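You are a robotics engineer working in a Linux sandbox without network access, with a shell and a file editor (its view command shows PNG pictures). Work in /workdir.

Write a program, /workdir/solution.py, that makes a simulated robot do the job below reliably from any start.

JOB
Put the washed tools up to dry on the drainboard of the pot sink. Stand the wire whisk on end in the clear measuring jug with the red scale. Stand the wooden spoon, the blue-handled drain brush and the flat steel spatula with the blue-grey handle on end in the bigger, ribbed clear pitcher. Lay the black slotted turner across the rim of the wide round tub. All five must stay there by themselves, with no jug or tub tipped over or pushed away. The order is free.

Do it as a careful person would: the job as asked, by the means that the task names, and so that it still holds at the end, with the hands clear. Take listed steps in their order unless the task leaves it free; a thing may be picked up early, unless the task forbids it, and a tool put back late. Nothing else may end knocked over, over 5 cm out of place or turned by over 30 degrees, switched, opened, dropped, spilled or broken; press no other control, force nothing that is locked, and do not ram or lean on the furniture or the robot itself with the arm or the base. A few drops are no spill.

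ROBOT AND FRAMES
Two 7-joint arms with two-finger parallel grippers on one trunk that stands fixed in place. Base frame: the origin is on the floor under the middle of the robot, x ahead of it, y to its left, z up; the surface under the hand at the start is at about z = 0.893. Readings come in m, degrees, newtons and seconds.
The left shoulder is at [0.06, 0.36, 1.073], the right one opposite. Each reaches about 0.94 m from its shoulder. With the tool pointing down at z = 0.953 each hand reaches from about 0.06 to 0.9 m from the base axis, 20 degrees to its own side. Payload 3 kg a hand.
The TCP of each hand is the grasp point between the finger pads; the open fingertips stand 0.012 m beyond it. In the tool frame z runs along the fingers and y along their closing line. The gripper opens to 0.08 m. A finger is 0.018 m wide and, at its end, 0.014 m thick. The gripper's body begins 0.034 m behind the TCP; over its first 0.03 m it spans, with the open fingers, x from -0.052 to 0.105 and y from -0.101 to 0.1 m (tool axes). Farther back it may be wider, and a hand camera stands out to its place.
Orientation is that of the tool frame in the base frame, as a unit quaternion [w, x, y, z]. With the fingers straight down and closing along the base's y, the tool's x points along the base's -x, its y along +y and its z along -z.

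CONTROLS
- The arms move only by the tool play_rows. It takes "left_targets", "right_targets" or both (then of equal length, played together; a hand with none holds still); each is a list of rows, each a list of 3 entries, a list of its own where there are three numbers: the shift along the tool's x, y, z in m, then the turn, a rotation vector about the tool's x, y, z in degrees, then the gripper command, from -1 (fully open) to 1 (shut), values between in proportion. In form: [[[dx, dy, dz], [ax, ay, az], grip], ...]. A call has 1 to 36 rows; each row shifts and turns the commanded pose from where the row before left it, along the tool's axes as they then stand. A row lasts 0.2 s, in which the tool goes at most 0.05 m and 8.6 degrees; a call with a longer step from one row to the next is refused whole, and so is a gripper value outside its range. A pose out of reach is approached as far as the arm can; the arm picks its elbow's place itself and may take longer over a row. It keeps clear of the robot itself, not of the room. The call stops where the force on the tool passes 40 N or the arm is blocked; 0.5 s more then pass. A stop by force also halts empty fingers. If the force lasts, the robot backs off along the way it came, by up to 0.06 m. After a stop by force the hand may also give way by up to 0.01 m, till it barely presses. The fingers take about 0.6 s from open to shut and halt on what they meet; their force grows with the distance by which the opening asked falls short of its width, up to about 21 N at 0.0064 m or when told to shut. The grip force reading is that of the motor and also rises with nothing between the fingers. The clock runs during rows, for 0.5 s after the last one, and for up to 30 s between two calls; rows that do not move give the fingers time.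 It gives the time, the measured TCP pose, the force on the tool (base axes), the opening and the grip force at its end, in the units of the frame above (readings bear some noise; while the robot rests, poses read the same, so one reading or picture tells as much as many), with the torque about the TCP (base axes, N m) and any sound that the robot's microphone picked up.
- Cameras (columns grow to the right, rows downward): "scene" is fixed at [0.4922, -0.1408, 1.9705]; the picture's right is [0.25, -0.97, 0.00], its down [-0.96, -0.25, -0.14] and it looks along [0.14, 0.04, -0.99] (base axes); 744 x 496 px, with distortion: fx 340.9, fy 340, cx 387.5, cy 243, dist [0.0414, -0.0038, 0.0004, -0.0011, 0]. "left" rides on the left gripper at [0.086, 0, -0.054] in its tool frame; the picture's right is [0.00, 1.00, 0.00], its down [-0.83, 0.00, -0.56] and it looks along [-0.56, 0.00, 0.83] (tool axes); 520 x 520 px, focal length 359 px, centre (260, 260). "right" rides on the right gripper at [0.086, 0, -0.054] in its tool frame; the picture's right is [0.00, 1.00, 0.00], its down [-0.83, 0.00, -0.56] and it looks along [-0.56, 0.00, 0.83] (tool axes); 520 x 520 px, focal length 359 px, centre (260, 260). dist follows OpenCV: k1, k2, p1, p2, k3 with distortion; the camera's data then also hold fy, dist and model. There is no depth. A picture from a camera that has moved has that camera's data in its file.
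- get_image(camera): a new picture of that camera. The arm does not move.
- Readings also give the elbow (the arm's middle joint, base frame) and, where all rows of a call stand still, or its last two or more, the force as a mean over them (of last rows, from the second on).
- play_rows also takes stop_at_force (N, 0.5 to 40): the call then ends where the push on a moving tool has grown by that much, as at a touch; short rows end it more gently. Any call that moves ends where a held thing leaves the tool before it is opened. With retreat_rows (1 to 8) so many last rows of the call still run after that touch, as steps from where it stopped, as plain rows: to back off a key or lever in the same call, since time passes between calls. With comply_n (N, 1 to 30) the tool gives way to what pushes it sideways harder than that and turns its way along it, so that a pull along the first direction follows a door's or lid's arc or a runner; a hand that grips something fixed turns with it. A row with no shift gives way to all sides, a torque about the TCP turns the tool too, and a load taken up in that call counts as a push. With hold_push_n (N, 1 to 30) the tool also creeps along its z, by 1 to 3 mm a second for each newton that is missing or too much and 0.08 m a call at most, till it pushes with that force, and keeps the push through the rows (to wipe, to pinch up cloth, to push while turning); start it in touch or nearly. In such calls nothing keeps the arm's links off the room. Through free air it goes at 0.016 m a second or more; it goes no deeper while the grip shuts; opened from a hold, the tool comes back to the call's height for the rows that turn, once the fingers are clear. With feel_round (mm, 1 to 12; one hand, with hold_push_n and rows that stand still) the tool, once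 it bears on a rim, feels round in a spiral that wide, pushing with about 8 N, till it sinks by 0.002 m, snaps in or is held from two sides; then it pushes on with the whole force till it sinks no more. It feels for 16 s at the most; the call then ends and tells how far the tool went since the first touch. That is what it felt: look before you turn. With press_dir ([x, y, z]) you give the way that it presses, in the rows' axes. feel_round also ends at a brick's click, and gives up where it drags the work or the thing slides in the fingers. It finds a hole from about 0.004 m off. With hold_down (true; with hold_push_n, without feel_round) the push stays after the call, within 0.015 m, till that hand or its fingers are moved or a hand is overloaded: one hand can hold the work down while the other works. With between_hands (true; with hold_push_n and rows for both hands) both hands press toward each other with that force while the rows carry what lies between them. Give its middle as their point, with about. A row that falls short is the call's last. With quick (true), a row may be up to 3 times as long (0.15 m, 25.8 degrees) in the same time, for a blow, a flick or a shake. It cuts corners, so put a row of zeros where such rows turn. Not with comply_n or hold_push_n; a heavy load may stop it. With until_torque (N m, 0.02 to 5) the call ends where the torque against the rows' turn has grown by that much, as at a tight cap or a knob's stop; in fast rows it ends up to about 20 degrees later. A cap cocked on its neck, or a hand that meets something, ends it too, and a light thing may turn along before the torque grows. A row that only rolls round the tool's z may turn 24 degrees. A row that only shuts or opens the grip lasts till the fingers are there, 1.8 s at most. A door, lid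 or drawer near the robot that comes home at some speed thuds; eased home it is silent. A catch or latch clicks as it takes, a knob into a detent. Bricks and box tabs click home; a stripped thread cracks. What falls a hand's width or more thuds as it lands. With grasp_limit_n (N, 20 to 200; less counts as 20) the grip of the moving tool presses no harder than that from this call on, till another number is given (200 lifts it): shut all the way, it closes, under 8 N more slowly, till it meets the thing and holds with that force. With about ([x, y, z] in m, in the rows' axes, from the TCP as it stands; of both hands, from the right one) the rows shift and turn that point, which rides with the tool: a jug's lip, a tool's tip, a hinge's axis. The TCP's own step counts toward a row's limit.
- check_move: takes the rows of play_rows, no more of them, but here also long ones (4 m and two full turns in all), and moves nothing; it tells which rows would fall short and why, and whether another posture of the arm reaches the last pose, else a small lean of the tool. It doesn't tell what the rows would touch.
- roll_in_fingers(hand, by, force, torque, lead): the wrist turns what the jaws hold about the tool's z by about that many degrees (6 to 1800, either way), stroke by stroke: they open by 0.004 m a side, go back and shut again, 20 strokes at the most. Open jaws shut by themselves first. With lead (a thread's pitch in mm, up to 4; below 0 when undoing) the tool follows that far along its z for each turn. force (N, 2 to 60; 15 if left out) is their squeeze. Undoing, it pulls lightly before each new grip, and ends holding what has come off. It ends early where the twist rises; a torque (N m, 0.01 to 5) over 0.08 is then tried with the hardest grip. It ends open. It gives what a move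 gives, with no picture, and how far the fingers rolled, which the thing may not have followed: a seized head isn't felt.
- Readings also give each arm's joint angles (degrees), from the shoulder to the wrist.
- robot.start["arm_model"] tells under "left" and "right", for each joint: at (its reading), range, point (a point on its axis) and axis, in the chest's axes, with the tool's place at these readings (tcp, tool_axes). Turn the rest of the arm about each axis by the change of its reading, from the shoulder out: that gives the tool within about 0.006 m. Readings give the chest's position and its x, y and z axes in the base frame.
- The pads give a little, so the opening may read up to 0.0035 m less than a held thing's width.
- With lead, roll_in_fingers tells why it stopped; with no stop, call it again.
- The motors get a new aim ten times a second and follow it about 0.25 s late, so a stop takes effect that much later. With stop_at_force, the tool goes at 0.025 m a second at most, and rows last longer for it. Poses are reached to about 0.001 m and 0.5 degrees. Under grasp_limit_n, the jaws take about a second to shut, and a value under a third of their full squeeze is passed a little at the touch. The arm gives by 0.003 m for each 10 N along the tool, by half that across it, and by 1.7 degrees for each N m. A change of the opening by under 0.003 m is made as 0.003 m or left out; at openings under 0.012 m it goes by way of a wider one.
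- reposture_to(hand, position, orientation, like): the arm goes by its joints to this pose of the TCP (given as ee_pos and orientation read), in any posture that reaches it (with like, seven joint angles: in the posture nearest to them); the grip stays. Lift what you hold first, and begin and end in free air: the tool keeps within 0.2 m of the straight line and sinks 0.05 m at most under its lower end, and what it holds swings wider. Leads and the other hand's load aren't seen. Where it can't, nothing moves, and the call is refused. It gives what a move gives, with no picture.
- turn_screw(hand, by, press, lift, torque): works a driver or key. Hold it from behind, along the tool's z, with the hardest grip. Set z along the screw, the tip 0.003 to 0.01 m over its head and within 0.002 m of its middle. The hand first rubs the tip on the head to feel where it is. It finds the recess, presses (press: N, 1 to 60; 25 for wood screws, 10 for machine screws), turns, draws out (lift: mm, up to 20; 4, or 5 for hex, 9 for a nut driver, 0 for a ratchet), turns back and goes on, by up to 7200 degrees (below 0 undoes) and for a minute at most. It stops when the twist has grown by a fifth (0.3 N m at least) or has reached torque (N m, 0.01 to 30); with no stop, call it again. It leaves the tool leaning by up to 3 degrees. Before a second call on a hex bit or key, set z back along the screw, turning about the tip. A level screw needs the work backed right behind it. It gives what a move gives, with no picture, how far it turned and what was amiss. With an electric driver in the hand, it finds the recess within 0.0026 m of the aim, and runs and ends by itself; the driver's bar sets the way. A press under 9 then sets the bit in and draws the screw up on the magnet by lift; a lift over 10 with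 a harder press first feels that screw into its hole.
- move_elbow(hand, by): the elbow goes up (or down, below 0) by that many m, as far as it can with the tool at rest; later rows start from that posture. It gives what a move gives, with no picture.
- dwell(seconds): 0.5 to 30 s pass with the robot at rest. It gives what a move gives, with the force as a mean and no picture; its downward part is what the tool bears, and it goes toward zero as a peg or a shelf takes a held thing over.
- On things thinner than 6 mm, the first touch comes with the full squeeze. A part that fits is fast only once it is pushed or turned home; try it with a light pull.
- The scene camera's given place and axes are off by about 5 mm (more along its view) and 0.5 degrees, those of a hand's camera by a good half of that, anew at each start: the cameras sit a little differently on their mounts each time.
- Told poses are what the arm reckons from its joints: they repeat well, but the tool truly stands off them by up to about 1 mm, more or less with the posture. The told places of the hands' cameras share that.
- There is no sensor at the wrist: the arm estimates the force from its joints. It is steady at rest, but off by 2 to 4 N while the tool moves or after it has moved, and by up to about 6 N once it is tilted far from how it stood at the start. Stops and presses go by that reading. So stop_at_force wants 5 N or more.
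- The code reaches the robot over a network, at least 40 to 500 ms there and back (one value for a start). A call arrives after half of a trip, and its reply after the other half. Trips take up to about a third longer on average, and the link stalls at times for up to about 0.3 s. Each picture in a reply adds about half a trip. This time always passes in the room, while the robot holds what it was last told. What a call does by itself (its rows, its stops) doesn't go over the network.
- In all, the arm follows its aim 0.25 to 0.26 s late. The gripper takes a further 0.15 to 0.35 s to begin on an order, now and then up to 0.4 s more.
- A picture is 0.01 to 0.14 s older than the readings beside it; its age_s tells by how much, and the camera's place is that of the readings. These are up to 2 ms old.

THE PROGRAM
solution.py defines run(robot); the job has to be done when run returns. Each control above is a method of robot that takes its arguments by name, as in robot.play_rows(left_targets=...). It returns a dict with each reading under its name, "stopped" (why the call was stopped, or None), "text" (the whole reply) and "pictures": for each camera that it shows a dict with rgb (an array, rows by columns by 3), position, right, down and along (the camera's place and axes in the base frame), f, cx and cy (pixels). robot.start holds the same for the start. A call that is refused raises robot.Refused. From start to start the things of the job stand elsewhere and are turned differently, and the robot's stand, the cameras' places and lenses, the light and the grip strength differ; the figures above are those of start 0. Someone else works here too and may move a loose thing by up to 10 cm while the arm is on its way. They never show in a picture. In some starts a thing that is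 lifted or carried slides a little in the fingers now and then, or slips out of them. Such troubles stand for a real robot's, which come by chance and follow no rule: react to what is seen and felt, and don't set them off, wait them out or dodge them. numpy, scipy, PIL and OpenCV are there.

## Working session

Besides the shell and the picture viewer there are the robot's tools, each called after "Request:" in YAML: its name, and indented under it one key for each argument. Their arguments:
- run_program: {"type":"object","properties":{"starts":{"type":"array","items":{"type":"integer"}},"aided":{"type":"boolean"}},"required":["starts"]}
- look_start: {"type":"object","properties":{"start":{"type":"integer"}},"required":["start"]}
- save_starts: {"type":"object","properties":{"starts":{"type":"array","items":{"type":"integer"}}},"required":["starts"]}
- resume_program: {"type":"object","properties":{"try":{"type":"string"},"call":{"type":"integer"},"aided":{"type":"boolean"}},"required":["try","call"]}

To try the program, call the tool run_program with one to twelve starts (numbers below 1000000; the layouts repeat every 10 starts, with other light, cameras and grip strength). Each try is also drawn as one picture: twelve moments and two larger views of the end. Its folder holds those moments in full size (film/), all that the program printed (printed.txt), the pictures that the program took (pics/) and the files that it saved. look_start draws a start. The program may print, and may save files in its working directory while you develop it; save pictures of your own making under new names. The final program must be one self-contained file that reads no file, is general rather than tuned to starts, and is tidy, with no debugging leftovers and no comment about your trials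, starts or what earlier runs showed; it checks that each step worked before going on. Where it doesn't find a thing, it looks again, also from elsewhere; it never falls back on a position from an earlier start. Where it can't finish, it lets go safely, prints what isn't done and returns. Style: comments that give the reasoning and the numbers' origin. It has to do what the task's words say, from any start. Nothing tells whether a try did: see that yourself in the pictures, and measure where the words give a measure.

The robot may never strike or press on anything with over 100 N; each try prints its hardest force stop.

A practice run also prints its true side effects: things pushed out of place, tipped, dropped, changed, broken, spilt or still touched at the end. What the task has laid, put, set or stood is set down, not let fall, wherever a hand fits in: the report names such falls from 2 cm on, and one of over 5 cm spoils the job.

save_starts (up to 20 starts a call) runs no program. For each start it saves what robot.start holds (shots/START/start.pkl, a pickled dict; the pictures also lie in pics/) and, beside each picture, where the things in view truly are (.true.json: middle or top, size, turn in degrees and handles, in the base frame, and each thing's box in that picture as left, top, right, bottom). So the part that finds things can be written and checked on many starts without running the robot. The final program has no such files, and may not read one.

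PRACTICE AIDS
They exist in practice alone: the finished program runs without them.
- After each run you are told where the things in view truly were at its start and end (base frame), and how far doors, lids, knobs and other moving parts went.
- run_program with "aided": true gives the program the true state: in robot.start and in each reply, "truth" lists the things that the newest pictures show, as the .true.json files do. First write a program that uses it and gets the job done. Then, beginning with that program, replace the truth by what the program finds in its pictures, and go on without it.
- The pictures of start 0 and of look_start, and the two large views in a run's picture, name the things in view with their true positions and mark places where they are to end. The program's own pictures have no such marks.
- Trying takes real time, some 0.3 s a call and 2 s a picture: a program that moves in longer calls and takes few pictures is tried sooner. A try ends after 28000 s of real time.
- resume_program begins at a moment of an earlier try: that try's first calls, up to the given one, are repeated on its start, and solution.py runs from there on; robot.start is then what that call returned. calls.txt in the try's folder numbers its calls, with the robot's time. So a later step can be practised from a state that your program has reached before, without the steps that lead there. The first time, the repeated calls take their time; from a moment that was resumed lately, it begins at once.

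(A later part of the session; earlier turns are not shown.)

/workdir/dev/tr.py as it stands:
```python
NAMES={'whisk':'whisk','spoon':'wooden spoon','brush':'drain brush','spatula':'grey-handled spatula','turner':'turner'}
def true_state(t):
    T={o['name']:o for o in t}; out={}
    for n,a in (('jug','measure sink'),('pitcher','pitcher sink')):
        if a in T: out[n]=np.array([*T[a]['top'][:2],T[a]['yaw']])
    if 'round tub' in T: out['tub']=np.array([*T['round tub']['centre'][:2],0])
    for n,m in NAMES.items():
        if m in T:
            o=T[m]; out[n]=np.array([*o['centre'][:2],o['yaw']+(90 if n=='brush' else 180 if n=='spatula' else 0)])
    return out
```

View /tmp/m.png

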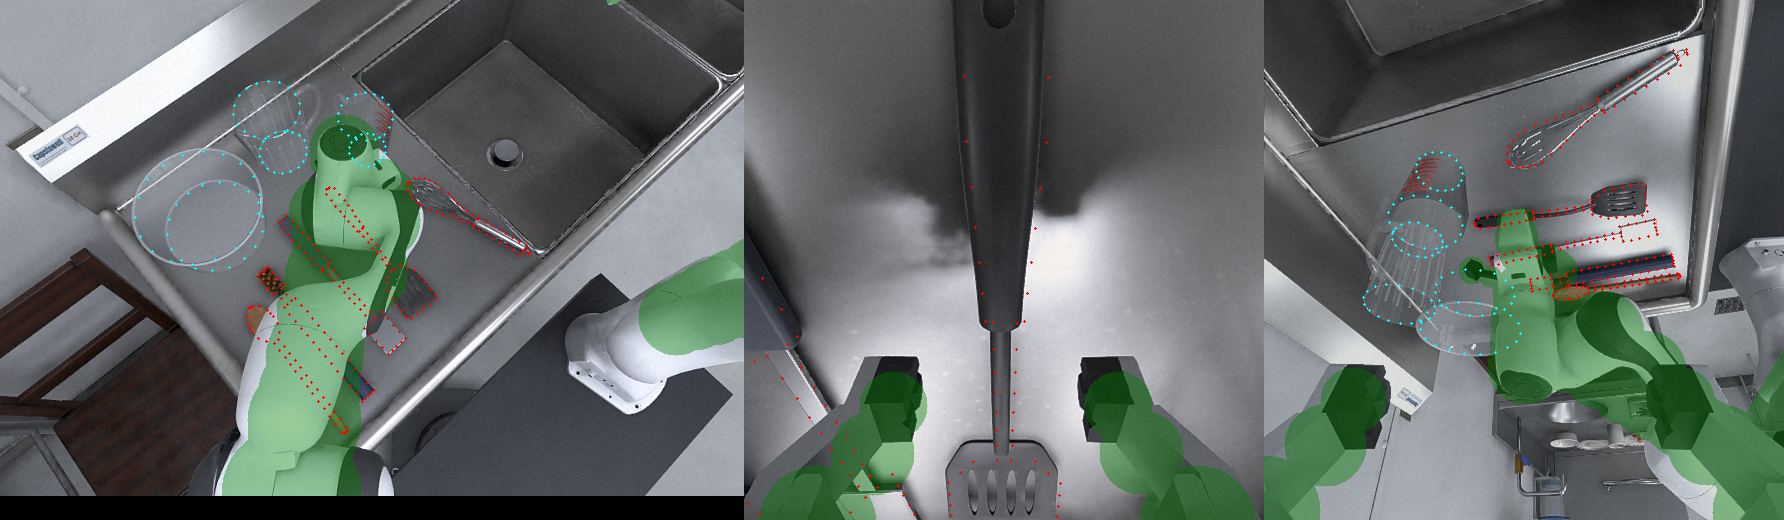

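```bash
cd /workdir && ls dev runs && cat dev/build.sh && cat dev/p_geom.py dev/p_arm.py
```

```text
dev:
build.sh
cam.py
dbg.py
e1.py
e2.py
e3.py
e4.py
kin0.py
lib0.py
mont.py
off.py
p_arm.py
p_geom.py
p_job.py
p_plan.py
p_see.py
show.py
tr.py

runs:
002_start3
003_start2
004_start0
004_start1
005_start20
005_start21
006_start22
006_start23
006_start24
006_start25
006_start26
006_start27
006_start28
006_start29
007_start31
007_start33
#!/bin/bash
cd /workdir/dev
if [ "$1" = dbg ]; then cat p_geom.py p_arm.py p_see.py p_plan.py p_job.py tr.py dbg.py > ../solution.py; else cat p_geom.py p_arm.py p_see.py p_plan.py p_job.py > ../solution.py; fi
python3 -m py_compile ../solution.py; rm -rf ../__pycache__; wc -l ../solution.py
import copy
import itertools
from types import SimpleNamespace as Record

import numpy as np
import cv2
from scipy.spatial.transform import Rotation as Rot

BOARD = 0.893
X, Y, Z = np.eye(3)
DOWN = np.diag([-1.0, 1.0, -1.0])


def unit(v):
    v = np.asarray(v, float)
    return v / np.maximum(np.linalg.norm(v, axis=-1, keepdims=True), 1e-12)


def rot(axis, degrees):
    return Rot.from_rotvec(unit(axis) * np.radians(degrees)).as_matrix()


def bearing(degrees):
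    a = np.radians(degrees)
    return np.stack([np.cos(a), np.sin(a), np.zeros_like(a)], -1)


def azimuth(v):
    return float(np.degrees(np.arctan2(v[1], v[0])))


def wrap(degrees):
    return (degrees + 180.0) % 360.0 - 180.0


def carry_over(a, b):
    """The smallest rotation that takes unit vector a to b."""
    return rot(np.cross(a, b), np.degrees(np.arccos(np.clip(a @ b, -1, 1))))


class Tool:
    def __init__(self, name, profile, rest, grip):
        self.name = name
        self.profile = np.array(profile, float) / 1000
        self.half = self.profile[-1, 0]
        self.rest = np.array(rest) / 1000
        self.grip = np.array(grip) / 1000
        self.s = np.linspace(-self.half, self.half, 31)
        w, t = self.section(self.s)
        a = np.linspace(0, 2 * np.pi, 8, endpoint=False)
        self.skin = np.stack([self.s[:, None] + 0 * a, w[:, None] * np.cos(a), t[:, None] * np.sin(a)], -1).reshape(-1, 3)
        corners = np.vstack([(-self.half, 0, 0), self.profile, (self.half, 0, 0)])
        self.outline = np.vstack([corners[0]] + [np.linspace(a, b, 1 + int(np.ceil(np.linalg.norm(b - a) / 0.018)))[1:]
                                                 for a, b in zip(corners, corners[1:])])

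    def section(self, s):
        return [np.interp(s, self.profile[:, 0], self.profile[:, k]) for k in (1, 2)]

    def lying(self, xy, yaw, rise):
        """Poses for rows of places, yaws and heights of the two ends over the board."""
        slope = np.clip(self.rest[1] + (rise[:, 1] - rise[:, 0]) / (2 * self.half), -0.9, 0.9)
        A = Rot.from_euler("ZY", np.column_stack([np.radians(yaw), -np.arcsin(slope)])).as_matrix()
        return at_height(xy, BOARD + self.rest[0] + rise.mean(1)), A

    def balls(self, pose):
        s = np.linspace(-self.half, self.half, 61)[1:-1]
        return np.column_stack([pose[0] + s[:, None] * pose[1][:, 0], np.minimum(self.section(s)[0], self.half - abs(s) + 0.01)])


TOOLS = {t.name: t for t in (
    Tool("whisk", [(-144, 2, 5), (-132, 2, 5), (-131, 11, 11), (-19, 11, 11), (-18, 7, 7), (20, 12, 12), (60, 22, 22),
                   (95, 27, 27), (120, 24, 24), (137, 14, 14), (144, 3, 3)], (20, 72), (-70, -85, -100, -55, -35)),
    Tool("spoon", [(-150, 3, 3), (-145, 6, 6), (64, 5, 5), (75, 15, 5), (90, 22, 6), (107, 24, 6), (125, 22, 6),
                   (140, 15, 5), (150, 4, 3)], (7, 15), (-92, -105, -120, -30, 20)),
    Tool("brush", [(-160, 14, 14), (74, 14, 14), (75, 6, 6), (109, 6, 6), (110, 14, 14), (160, 14, 14)], (15, 0), (-80, -95, -115, -35, 15)),
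    Tool("spatula", [(-177, 12, 6), (-38, 12, 6), (-37, 6, 2), (108, 6, 2), (109, 23, 1.5), (177, 23, 1.5)], (5, -16), (-66, -85, -110, -50, 0)),
    Tool("turner", [(-164, 4, 4), (-155, 11, 7), (-120, 12, 8), (-47, 8, 7), (-46, 5, 4), (64, 4, 4), (65, 18, 2),
                    (92, 35, 2), (155, 38, 2), (163, 30, 2)], (10, 0), (-62, -80, -100, -20, 20)))}


class Vessel:
    def __init__(self, name, base, rim, height, floor, handle):
        self.name, self.base, self.rim, self.height, self.floor, self.handle = name, base, rim, height, floor, handle

    def gap(self, place, pts):
        r = np.hypot(pts[..., 0] - place[0], pts[..., 1] - place[1]) - self.base
        z = pts[..., 2] - BOARD
        dr = self.rim - self.base
        t = np.clip((r * dr + z * self.height) / (dr ** 2 + self.height ** 2), 0, 1)
        wall = np.hypot(r - t * dr, z - t * self.height) - 0.002
        if not self.handle:
            return wall
        a = at_height(place[:2], BOARD) + bearing(place[2]) * (self.handle - 0.028)
        return np.minimum(wall, segment_gap(pts, a + 0.05 * Z, a + (self.height - 0.03) * Z) - 0.028)

    def room(self, place, pts):
        """How far inside the wall the points are."""
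        radius = np.interp(pts[..., 2] - BOARD, [0, self.height], [self.base, self.rim]) - 0.002
        return radius - np.hypot(pts[..., 0] - place[0], pts[..., 1] - place[1])


VESSELS = {v.name: v for v in (
    Vessel("jug", 0.040, 0.054, 0.135, 0.004, 0.107),
    Vessel("pitcher", 0.052, 0.062, 0.167, 0.004, 0.128),
    Vessel("tub", 0.098, 0.115, 0.108, 0.007, 0))}
HOME_OF = {"whisk": "jug", "spoon": "pitcher", "brush": "pitcher", "spatula": "pitcher", "turner": "tub"}
RAIL_HEIGHT, RAIL_RADIUS = 0.927, 0.015
DEPTH, WIDTH = 0.692, 0.612


def segment_gap(pts, a, b):
    d = b - a
    t = np.clip((pts - a) @ d / (d @ d), 0, 1)
    return np.linalg.norm(pts - a - t[..., None] * d, axis=-1)


def grid(*ranges):
    return np.stack(np.meshgrid(*ranges, indexing="ij"), -1).reshape(-1, len(ranges))


def disc(radius, step):
    spots = grid(*[step * np.arange(-(radius // step), radius // step + 1)] * 2)
    return spots[np.hypot(*spots.T) <= radius]


def at_height(xy, z):
    return np.concatenate([xy, np.broadcast_to(z, np.shape(xy)[:-1])[..., None]], -1)


class World:
    def __init__(self):
        self.corner = None      # where the middles of the front and left rails meet
        self.vessels = {}       # name: (x, y, handle's azimuth)
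        self.tools = {}         # name: (middle, axes)
        self.put = set()
        self.robot = []         # capsules (end, end, radius) of the parts of the robot that stand still

    def without(self, *names):
        rest = copy.copy(self)
        rest.vessels = {n: v for n, v in self.vessels.items() if n not in names}
        rest.tools = {n: t for n, t in self.tools.items() if n not in names}
        return rest

    def spots(self, step, margin):
        x, y = self.corner
        return grid(np.arange(x + margin, x + DEPTH - margin, step), np.arange(y - WIDTH + margin - 0.02, y - margin, step))

    def furniture_gap(self, pts):
        corner = at_height(self.corner, RAIL_HEIGHT)
        raised = np.maximum(pts, (-9, -9, RAIL_HEIGHT))
        rails = np.minimum(segment_gap(raised, corner, corner - 2 * Y), segment_gap(raised, corner, corner + DEPTH * X))
        back = corner[0] + DEPTH - pts[..., 0] + np.clip(pts[..., 2] - 1.07, 0, 0.05)
        return np.minimum(rails - RAIL_RADIUS, back)

    def tool_gap(self, name, pts):
        tool, (c, A) = TOOLS[name], self.tools[name]
        local = (pts - c) @ A
        s = np.clip(local[..., 0], -tool.half, tool.half)
        w, t = tool.section(s)
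        side = np.hypot(np.maximum(np.abs(local[..., 1]) - (w - t).clip(0), 0), local[..., 2]) - t
        return np.hypot(np.maximum(side, 0), local[..., 0] - s) + np.minimum(side, 0)

    def gap(self, pts):
        """The distance from each point to the nearest thing, the board's top left aside."""
        gaps = [self.furniture_gap(pts)] + [self.tool_gap(name, pts) for name in self.tools]
        gaps += [VESSELS[name].gap(place, pts) for name, place in self.vessels.items()]
        gaps += [segment_gap(pts, a, b) - radius for a, b, radius in self.robot]
        return np.min(gaps, 0)


SHOULDERS = {"left": np.array([0.06, 0.36, 1.073]), "right": np.array([0.06, -0.36, 1.073])}
CAMERA = np.array([0.086, 0, -0.054])
CAMERA_TILT = 34.2


def looking(camera, target):
    ray = unit(np.subtract(target, camera))
    R = rot(Z, azimuth(ray)) @ rot(Y, CAMERA_TILT - np.degrees(np.arccos(-ray[2]))) @ DOWN
    return camera - R @ CAMERA, R


def _hand_balls():
    balls = [(x, y, z, 0.017) for x in (-0.010, 0.010) for y in np.linspace(-0.085, 0.085, 8) for z in (-0.051,)]
    balls += [(0, y, -0.078, 0.031) for y in np.linspace(-0.072, 0.072, 5)]
    balls += [(-0.040, 0, z, 0.020) for z in (-0.056, -0.076)]
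    balls += [(0.093, 0, -0.070, 0.022), (0.060, 0, -0.088, 0.016)]
    balls += [(0, 0, z, 0.050) for z in (-0.135, -0.18, -0.22, -0.255)]
    balls += [(-0.055, y, -0.14, 0.030) for y in (-0.055, 0.055)]
    return np.array(balls)


HAND = _hand_balls()


def finger_balls(opening):
    return np.array([(0, side * (opening / 2 + y), z, r) for side in (-1, 1)
                     for y, z, r in ((0.007, 0.003, 0.009), (0.009, -0.010, 0.010), (0.016, -0.025, 0.012))])


def in_world(poses, pts):
    p, R = poses
    return p[..., None, :] + np.einsum("...ij,kj->...ki", R, pts)


def between(a, b, n):
    """n poses from a (left out) to b along the straight line and the shortest turn."""
    t = np.arange(1, n + 1)[:, None] / n
    turn = Rot.from_matrix(a[1].T @ b[1]).as_rotvec()
    return list(zip(a[0] + t * (b[0] - a[0]), a[1] @ Rot.from_rotvec(t * turn).as_matrix()))


def apart(a, b):
    return np.linalg.norm(b[0] - a[0]), np.degrees(Rot.from_matrix(a[1].T @ b[1]).magnitude())


class Arm:
    def __init__(self, start, side):
        m = start["arm_model"][side]
        chest, axes = np.array(start["chest position"]), np.array(start["chest axes"])
        self.side = side
        self.q0 = np.radians(m["at"])
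        self.low, self.high = np.radians(m["range"]).T
        self.low[3] = np.radians(29)
        self.points = np.array(m["point"]) @ axes + chest
        self.axes = unit(m["axis"]) @ axes
        self.tcp = np.array(m["tcp"]) @ axes + chest
        self.R0 = Rot.from_matrix((np.array(m["tool_axes"]) @ axes).T).as_matrix()
        self.K = np.array([np.cross(np.eye(3), a) for a in self.axes])

    def forward(self, q):
        d = (q - self.q0)[:, :, None, None]
        turns = np.eye(3) + np.sin(d) * self.K + (1 - np.cos(d)) * (self.K @ self.K)
        R, t = np.broadcast_to(np.eye(3), (len(q), 3, 3)), 0
        points, axes = [], []
        for i in range(7):
            points.append(R @ self.points[i] + t)
            axes.append(R @ self.axes[i])
            R = R @ turns[:, i]
            t = points[-1] - R @ self.points[i]
        return R @ self.tcp + t, R @ self.R0, np.stack(points, 1), np.stack(axes, 1)

    def follow(self, q, p, R):
        """Joint paths for a batch of tool paths p (paths, steps, 3), R (paths, steps, 3, 3)."""
        q = np.tile(q, (len(p), 1)) if q.ndim == 1 else q
        out, joints, axes = [], [], []
        miss = np.zeros(len(p))
        for k in range(p.shape[1]):
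            for _ in range(3):
                tcp, turn, points, ax = self.forward(q)
                e = np.concatenate([p[:, k] - tcp, 0.3 * Rot.from_matrix(R[:, k] @ turn.transpose(0, 2, 1)).as_rotvec()], 1)
                Jt = np.concatenate([np.cross(ax, tcp[:, None] - points), 0.3 * ax], 2)
                dq = (Jt @ np.linalg.solve(Jt.transpose(0, 2, 1) @ Jt + 1e-4 * np.eye(6), e[..., None]))[..., 0]
                q = q + dq * np.minimum(1, 0.3 / np.abs(dq).max(1, keepdims=True).clip(1e-9))
            miss = np.maximum(miss, np.linalg.norm(e, axis=1))
            out.append(q), joints.append(points), axes.append(ax)
        q = np.stack(out, 1)
        room = np.degrees(np.minimum(q - self.low, self.high - q).min((1, 2)))
        return q, np.where(miss < 0.004, room, -90.0), self.link_balls(np.stack(joints, 2), np.stack(axes, 2))

    LINK_RADII = np.array([0.055, 0.06, 0.06, 0.06, 0.06, 0.065, 0.075])

    def link_balls(self, points, axes):
        elbow, wrist, across = points[:, 3], points[:, 5], axes[:, 5] * (1 if self.side == "right" else -1)
        return np.stack([wrist - 0.02 * across, wrist + 0.065 * across, 0.75 * wrist + 0.25 * elbow + 0.05 * across,
                         0.6 * wrist + 0.4 * elbow, 0.4 * wrist + 0.6 * elbow, 0.2 * wrist + 0.8 * elbow, elbow], -2)
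```

```bash
cd /workdir && cat dev/p_see.py
```

```text
def ramp(x, low, high):
    return np.clip((x - low) / (high - low), 0, 1)


def blur(image, sigma):
    return cv2.GaussianBlur(image, (0, 0), sigma)


class View:
    def __init__(self, camera, picture, shrink=1):
        if shrink > 1:
            picture = {**picture, **{k: picture[k] / shrink for k in ("f", "fy", "cx", "cy") if k in picture},
                       "rgb": cv2.resize(picture["rgb"], None, fx=1 / shrink, fy=1 / shrink, interpolation=cv2.INTER_AREA)}
        self.camera, self.pic = camera, picture
        self.mount(np.zeros(6))
        log = np.log(blur(picture["rgb"].astype(np.float32), 0.8) + 12)
        grey = log.mean(2)

        warm, green = log[..., 0] - log[..., 2], log[..., 1] - (log[..., 0] + log[..., 2]) / 2
        steel = (grey > np.percentile(grey, 35)) & (grey < max(5.5, np.percentile(grey, 60)))
        warm, green = warm - np.median(warm[steel]), green - np.median(green[steel])

        gx, gy = (cv2.Sobel(blur(log, 0.6), cv2.CV_32F, *d) / 8 for d in ((1, 0), (0, 1)))
        lx, ly = gx.mean(2), gy.mean(2)
        grain = np.percentile(np.hypot(lx, ly), 30)
        faint = np.dstack([lx * lx - ly * ly, 2 * lx * ly]) / (lx * lx + ly * ly + (2.5 * grain) ** 2)[..., None]
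        power = (gx * gx + gy * gy).mean(2)
        bold = np.dstack([(gx * gx - gy * gy).mean(2), 2 * (gx * gy).mean(2)]) / (power + 0.04 ** 2)[..., None]
        around = cv2.morphologyEx(grey, cv2.MORPH_CLOSE, np.ones((41, 41), np.uint8))
        ridges = blur(np.abs(grey - blur(grey, 1.3)), 1.0)
        plain = 1 - ramp(np.abs(warm - 0.02), 0.09, 0.18)
        self.maps = {
            "free": np.ones_like(grey), "faint": faint, "bold": bold,
            "wood": ramp(warm, 0.22, 0.38) * ramp(green, -0.06, -0.01) * (1 - 0.6 * ramp(warm, 0.85, 1.05)),
            "bristle": ramp(warm, 0.3, 0.8) * ramp(green, -0.06, -0.01),
            "navy": ramp(-warm, 0.15, 0.30),
            "slate": ramp(-warm, 0.06, 0.13) * (1 - ramp(-warm, 0.26, 0.36)),
            "black": ramp(around - grey, 0.15, 0.40) * plain,
            "wire": ramp(ridges - 2 * np.percentile(ridges, 30), 0.002, 0.016) * plain,
            "red": ramp(blur(-green, 1.5), 0.03, 0.09) * ramp(blur(warm, 1.5), 0.02, 0.10)}
        self.free = np.ones_like(grey)
        self.blurred = {}

    def mount(self, error):
        """Put the camera where it is told to be, plus a shift and a turn (radians) in its own axes."""
        told = np.array([self.pic[k] for k in ("right", "down", "along")], float).T
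        self.place = self.pic["position"] + told @ error[:3]
        self.axes = told @ Rot.from_rotvec(error[3:]).as_matrix()
        return self

    def hiding(self, balls):
        """This view with whatever lies behind the balls (rows of x, y, z, radius) blanked out."""
        view = copy.copy(self)
        view.free, view.blurred = self.free.copy(), {}
        depths = (balls[:, :3] - self.place) @ self.axes[:, 2]
        for (u, v), depth, radius in zip(self.project(balls[:, :3]), depths, balls[:, 3]):
            if depth > 1.5 * radius and max(abs(u), abs(v)) < 2000:
                cv2.circle(view.free, (int(u), int(v)), int(self.pic["f"] * radius / depth) + 2, 0, -1)
        return view

    def project(self, pts):
        local = ((pts - self.place).reshape(-1, 3) @ self.axes).astype(np.float32)
        depth = np.maximum(local[:, 2], 0.01)
        x, y, pic = local[:, 0] / depth, local[:, 1] / depth, self.pic
        if pic.get("dist") is not None:
            k1, k2, p1, p2, k3 = map(float, pic["dist"])
            r2 = np.minimum(x * x + y * y, 3)
            gain = 1 + r2 * (k1 + r2 * (k2 + r2 * k3))
            x, y = x * gain + 2 * p1 * x * y + p2 * (r2 + 2 * x * x), y * gain + p1 * (r2 + 2 * y * y) + 2 * p2 * x * y
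        uv = np.stack([x * pic["f"] + (pic["cx"] - 0.5), y * pic.get("fy", pic["f"]) + (pic["cy"] - 0.5)], -1)
        return uv.reshape(*pts.shape[:-1], 2)

    def sample(self, name, uv, sigma):
        """The map, blurred by sigma pixels, at uv (fits, ..., 2); one row for each fit."""
        if (name, sigma) not in self.blurred:
            self.blurred[name, sigma] = blur((self.maps[name].T * self.free.T).T.astype(np.float32), sigma)
        uv = np.clip(uv, -9, 9999).astype(np.float32).reshape(len(uv), -1, 2)
        return cv2.remap(self.blurred[name, sigma], uv, None, cv2.INTER_LINEAR, borderValue=0)

    def share(self, name, pts, sigma):
        return self.sample(name, self.project(pts), sigma).mean(1)

    def along(self, name, lines, sigma):
        """How well the picture's edges follow each piece of the polylines (fits, lines, points, 3): -1 to 1."""
        uv = self.project(lines)
        d = np.diff(uv, axis=2).reshape(len(uv), -1, 2)
        field = self.sample(name, (uv[:, :, 1:] + uv[:, :, :-1]) / 2, sigma)
        dx, dy = d[..., 0], d[..., 1]
        return (field[..., 0] * (dy * dy - dx * dx) - field[..., 1] * 2 * dx * dy) / (dx * dx + dy * dy + 0.3)


RNG = np.random.default_rng(0)


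def refine(score, x, spread, rounds=6, n=240):
    """Cross-entropy search for the top of score near x."""
    x, shape = np.array(x, float), np.diag(np.square(spread, dtype=float))
    best, top = x, -np.inf
    for _ in range(rounds):
        trials = RNG.multivariate_normal(x, shape, n, method="cholesky")
        trials[0], trials[1] = best, x
        values = score(trials)
        order = np.argsort(-values)[:n // 10]
        best, top = trials[order[0]], values[order[0]]
        x = trials[order].mean(0)
        shape = 0.8 * np.atleast_2d(np.cov(trials[order].T)) + 0.2 * shape
    return best, float(top)


def peaks(score, trials, scale, count):
    """The best trials that differ from each other by more than scale."""
    values = np.concatenate([score(trials[k:k + 3000]) for k in range(0, len(trials), 3000)])
    found = []
    for _ in range(count):
        k = np.argmax(values)
        if values[k] == -np.inf:
            break
        found.append(trials[k])
        values[(np.abs(trials - trials[k]) < scale).all(1)] = -np.inf
    return found


def find_corner(views):
    t = np.linspace(0, 1, 16)[:, None]
    pieces = [((0, -0.05, RAIL_HEIGHT), -0.5 * Y, side * RAIL_RADIUS) for side in (-1, 1)]
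    pieces += [((0.05, 0, RAIL_HEIGHT), 0.55 * X, side * RAIL_RADIUS) for side in (-1, 1)]
    pieces += [((DEPTH, -0.05, 1.065), -0.5 * Y, 0), ((0.05, -WIDTH, BOARD), 0.53 * X, 0)]

    def score(xy):
        total = 0
        for view in views:
            starts = [at_height(xy, 0) + start for start, _, _ in pieces]
            lines = [(a + out * unit(np.cross(d, a - view.place)))[:, None] + t * d for a, (_, d, out) in zip(starts, pieces)]
            total += view.along("bold", np.stack(lines, 1), 1.2).mean(1) / len(views)
        return total

    start = peaks(score, grid(np.arange(0.05, 0.5, 0.006), np.arange(0, 0.6, 0.006)), 0.03, 1)[0]
    return refine(score, start, (0.005, 0.005), 3)


def per_view(total, seen, views):
    """A score's mean over the views, in which a hidden or cut-off part counts little against the fit."""
    return total / (0.75 * seen + 0.25 * len(views))


def ring(radius, z, degrees):
    return np.asarray(radius)[..., None] * bearing(degrees) + np.asarray(z)[..., None] * Z


HANDLES = {"pitcher": [(68, 153), (95, 152), (112, 135), (119, 100), (115, 70), (100, 42), (75, 28), (60, 28)],
           "jug": [(58, 113), (72, 115), (85, 114), (96, 100), (99, 80), (100, 60), (100, 45), (100, 28)]}


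def vessel_score(views, vessel, fits, sigma):
    """fits: rows of x, y and, if it is to count, the handle's azimuth."""
    origin = np.column_stack([fits[:, :2], np.full(len(fits), BOARD)])[:, None, None]
    turn = np.linspace(0, 360, 33)
    circles = origin + np.stack([ring(vessel.rim + 0.001, vessel.height, turn), ring(vessel.base - 0.001, vessel.floor, turn)])
    flare = (vessel.rim - vessel.base) / vessel.height
    total = seen = 0
    for view in views:
        seen += view.share("free", circles[:, :, ::3], 1.0)
        to_camera = view.place - origin[:, 0, 0]
        reach = np.hypot(to_camera[:, 0], to_camera[:, 1])
        half = np.degrees(np.arccos(np.clip((vessel.base + flare * to_camera[:, 2]) / reach, 0, 1)))
        sides = np.degrees(np.arctan2(to_camera[:, 1], to_camera[:, 0]))[:, None] + half[:, None] * (-1, 1)
        z = np.linspace(0.01, vessel.height - 0.01, 7)
        walls = origin + ring(vessel.base + flare * z, z, sides[..., None] + 0 * z)
        total += 0.75 * view.along("faint", circles, sigma).mean(1) + 0.25 * view.along("faint", walls, sigma).mean(1)
        if fits.shape[1] < 3 or not vessel.handle:
            continue
        yaw = fits[:, 2, None, None]
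        r, z = np.array(HANDLES[vessel.name]).T / 1000
        total += 0.25 * view.along("faint", origin + ring(r, z, yaw + 0 * z), 2.0).mean(1)
        if vessel.name == "pitcher":
            z = np.linspace(0.025, 0.13, 4)
            ribs = origin + ring(vessel.base + flare * z + 0.001, z, yaw + np.arange(0, 360, 22.5)[:, None] + 0 * z)
            total += 0.6 * view.along("faint", ribs, sigma).mean(1)
        z = np.linspace(0.035, 0.118, 5)
        scale = origin + ring(0.040 + 0.11 * z, z, yaw + np.array([-110, -97, -84])[:, None] + 0 * z)
        red = view.share("red", scale, 1.5)
        total += 0.4 * red if vessel.name == "jug" else -0.2 * red
    return per_view(total, seen, views)


def find_vessel(views, vessel, spots, known=None):
    starts = [] if known is None else [known]
    for xy in peaks(lambda f: vessel_score(views, vessel, f, 2.0), spots, 0.02, 6):
        xy, _ = refine(lambda f: vessel_score(views, vessel, f, 1.2), xy, (0.004, 0.004), 2, 80)
        turns = np.column_stack([np.tile(xy, (120, 1)), np.arange(0, 360, 3)])
        starts.append(turns[np.argmax(vessel_score(views, vessel, turns, 1.2))])
    fits = [refine(lambda f: vessel_score(views, vessel, f, 1.0), start, (0.003, 0.003, 3), 3, 100) for start in starts]
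    return max(fits, key=lambda f: f[1])


COLOURS = {"whisk": [("wire", -130, 140)], "spoon": [("wood", -150, 150)], "brush": [("navy", -160, 75), ("bristle", 110, 160)],
           "spatula": [("slate", -177, -37)], "turner": [("black", -164, 163)]}
INNER_EDGES = {"whisk": (-125, 130, (-0.55, 0, 0.55)), "turner": (102, 145, (-0.5, -0.17, 0.17, 0.5))}


def tool_score(views, tool, c, A, sigma):
    """c (fits, 3), A (fits, 3, 3): the tool's middles and axes."""
    lengths = np.tile(np.linalg.norm(np.diff(tool.outline, axis=0), axis=1).clip(0.004), 2)
    coloured = sum(b - a for _, a, b in COLOURS[tool.name])
    total = seen = 0
    for view in views:
        seen += view.share("free", c[:, None] + tool.s[::3, None] * A[:, None, :, 0], 1.0)
        across = unit(np.cross(A[:, :, 0], c - view.place))
        flat, thick = ((across * A[:, :, k]).sum(1, keepdims=True) for k in (1, 2))
        pixel = np.linalg.norm(c - view.place, axis=1, keepdims=True) / view.pic["f"]

        def points(s, w, t, shares, beyond=0.0):
            half = np.hypot(w * flat, t * thick) + beyond
            spine = c[:, None] + s[:, None] * A[:, None, :, 0]
            return np.stack([spine + (k * half)[..., None] * across[:, None] for k in shares], 1)

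        total += 0.5 * view.along("bold", points(*tool.outline.T, (-1, 1)), sigma) @ lengths / lengths.sum()
        if tool.name in INNER_EDGES:
            a, b, shares = INNER_EDGES[tool.name]
            s = np.linspace(a, b, (b - a) // 20 + 2) / 1000
            total += 0.15 * view.along("bold", points(s, *tool.section(s), shares), sigma).mean(1)
        for name, a, b in COLOURS[tool.name]:
            s = np.linspace(a + 4, b - 4, 14) / 1000
            ends = np.array([a - 16, a - 8, b + 8, b + 16]) / 1000
            inside = view.share(name, points(s, *tool.section(s), (-0.5, 0.5)), sigma)
            beside = view.share(name, points(s, *tool.section(s), (-1, 1), 0.002 + 3 * pixel), sigma)
            beyond = view.share(name, points(ends, 0 * ends, 0 * ends, (0,)), sigma)
            total += 0.5 * (inside - 0.8 * beside - 0.2 * beyond) * (b - a) / coloured
    return per_view(total, seen, views)


def best_pose(views, tool, poses, doubt, trials, spread):
    """The best fit and its score in a family of poses; poses and doubt take rows of the family's numbers."""
    def score(fits, sigma):
        c, A = poses(fits)
        return tool_score(views, tool, c, A, sigma) - doubt(fits, c[:, None] + 0.9 * tool.s[::3, None] * A[:, None, :, 0])

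    found = []
    for start in peaks(lambda f: score(f, 2.5), trials, np.multiply(spread, 4), 3):
        x, _ = refine(lambda f: score(f, 2.0), start, spread, 3, 140)
        found.append(refine(lambda f: score(f, 1.0), x, np.multiply(spread, 0.4), 4, 140))
    x, top = max(found, key=lambda f: f[1])
    (c,), (A,) = poses(x[None])
    return Record(pose=(c, A), score=top)


def find_lying(views, world, tool, spots, rises=((0, 0),)):
    """Fits: x, y, yaw and how far the handle's end and the head's end are off the board."""
    def poses(fits):
        return tool.lying(fits[:, :2], fits[:, 2], np.abs(fits[:, 3:]))

    def doubt(fits, spine):
        walls = [VESSELS[n].gap(place, spine).min(1) < 0.004 for n, place in world.vessels.items() if not np.any(rises)]
        return 0.3 * ((world.furniture_gap(spine) - tool.section(0.9 * tool.s[::3])[0]).min(1) < -0.012) + 0.1 * np.any(walls, 0)

    name, a, b = COLOURS[tool.name][0]
    middle = {"whisk": -0.075, "turner": -0.105}.get(tool.name, (a + b) / 2000)
    trials = []
    for rise in rises:
        if tool.name in world.tools:
            c, A = world.tools[tool.name]
            trials.append([(*c[:2], azimuth(A[:, 0]), *rise)])
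        (c,), (A,) = poses(np.array([[0, 0, 0, *rise]], float))
        reach, _, height = c + middle * A[:, 0]
        marks = at_height(spots, height)
        strength = sum(v.share(name, marks[:, None], 1.5) for v in views) - 3 * (world.furniture_gap(marks) < 0.005)
        strong = spots[np.argsort(-strength)[:(300 if name in ("wire", "black") else 100) // int(np.sqrt(len(rises)))]]
        trials += [np.column_stack([strong - reach * bearing(yaw)[:2], np.tile([yaw, *rise], (len(strong), 1))])
                   for yaw in np.arange(0, 360, 7.5)]
    play = 0.012 if len(rises) > 1 else 1e-5
    return best_pose(views, tool, poses, doubt, np.concatenate(trials), (0.008, 0.008, 4, play, play))


def find_standing(views, tool, vessel, place):
    """Fits: where the tool's line meets the vessel's floor and its mouth, the turn about that line, and the foot's rise."""
    def poses(fits):
        foot = at_height(place[:2] + fits[:, :2], BOARD + vessel.floor + np.abs(fits[:, 5]))
        down = unit(foot - at_height(place[:2] + fits[:, 2:4], BOARD + vessel.height))
        flat = unit(np.cross(down, bearing(fits[:, 4])))
        return foot - tool.half * down, np.stack([down, np.cross(flat, down), flat], -1)

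    def doubt(fits, spine):
        outside = (np.hypot(*fits[:, :2].T) - vessel.base).clip(0) + (np.hypot(*fits[:, 2:4].T) - vessel.rim + 0.003).clip(0)
        return 20 * outside + 2 * np.abs(fits[:, 5])

    turns = (0,) if tool.name in ("whisk", "brush") else (0, 60, 120)
    trials = np.array([(*foot, *mouth, turn, 0) for foot in disc(vessel.base - 0.004, 0.014)
                       for mouth in disc(vessel.rim - 0.002, 0.008) for turn in turns])
    return best_pose(views, tool, poses, doubt, trials, (0.008, 0.008, 0.004, 0.004, 25, 0.004))


def find_held(views, tool, hand, held):
    """Fits: how far the tool has swivelled between the pads, slid along itself and moved along the fingers."""
    def poses(fits):
        swivel = Rot.from_rotvec(np.radians(fits[:, :1]) * Y).as_matrix()
        grip = held[0] - (held[0] @ held[1][:, 0]) * held[1][:, 0]
        c = grip + fits[:, 2:] * Z + np.einsum("nij,nj->ni", swivel, held[0] - grip + fits[:, 1:2] * held[1][:, 0])
        return hand[0] + c @ hand[1].T, hand[1] @ swivel @ held[1]

    def doubt(fits, spine):
        return np.abs(fits) @ (0.0005, 1.0, 4.0)

    return best_pose(views, tool, poses, doubt, grid(np.arange(-60, 61, 1.5), np.arange(-0.05, 0.051, 0.005), [0]), (1, 0.005, 0.002))


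MOUNT_PLAY = {"scene": (0.005, 0.005, 0.010, 0.009, 0.009, 0.009), "left": (0.003, 0.003, 0.004, 0.005, 0.005, 0.005)}
MOUNT_PLAY["right"] = MOUNT_PLAY["left"]


def mount_errors(views, world, errors):
    """Least squares for how each camera sits off its told place, from where the things appear in each view."""
    shifts = grid(*[np.arange(-0.02, 0.0201, 0.001)] * 2)
    cameras, names = list(MOUNT_PLAY), [*world.vessels, *world.tools]
    play = np.concatenate([*MOUNT_PLAY.values(), np.full(2 * len(names), 0.02)])
    blocks = []
    for view, (k, name) in itertools.product(views, enumerate(names)):
        view.mount(errors[view.camera])
        if name in VESSELS:
            x, y, _ = world.vessels[name]
            middle = np.array([x, y, BOARD + VESSELS[name].height / 2])
            values = vessel_score([view], VESSELS[name], world.vessels[name] + np.pad(shifts, ((0, 0), (0, 1))), 1.0)
        else:
            middle, A = world.tools[name]
            values = tool_score([view], TOOLS[name], middle + np.pad(shifts, ((0, 0), (0, 1))), np.tile(A, (len(shifts), 1, 1)), 1.0)
        if values.max() < 0.35:
            continue
        weights = np.exp((values - values.max()) / 0.03)
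        seen = np.average(shifts, 0, weights)
        white = np.linalg.cholesky(np.linalg.inv(np.cov(shifts.T, aweights=weights, bias=True) + 0.001 ** 2 * np.eye(2))).T
        ray = middle - view.place
        onto_board = np.column_stack([np.eye(2), -ray[:2] / ray[2]])
        by_camera = -onto_board @ np.hstack([view.axes, np.cross(view.axes.T, ray).T])
        row = np.zeros((2, len(play) + 1))
        at = 6 * cameras.index(view.camera)
        row[:, at:at + 6], row[:, 18 + 2 * k:20 + 2 * k] = by_camera, np.eye(2)
        row[:, -1] = seen + by_camera @ errors[view.camera]
        blocks.append(white @ row)
    blocks, trust = np.reshape(blocks, (-1, 2, len(play) + 1)), 1
    for _ in range(5):
        rows = np.vstack([*(blocks * trust), np.pad(np.diag(1 / play), ((0, 0), (0, 1)))])
        x = np.linalg.lstsq(rows[:, :-1], rows[:, -1], rcond=None)[0]
        trust = 1 / np.sqrt(1 + np.square(blocks @ np.append(x, -1)).sum(1) / 4)[:, None, None]
    return dict(zip(cameras, x[:18].reshape(3, 6)))
```

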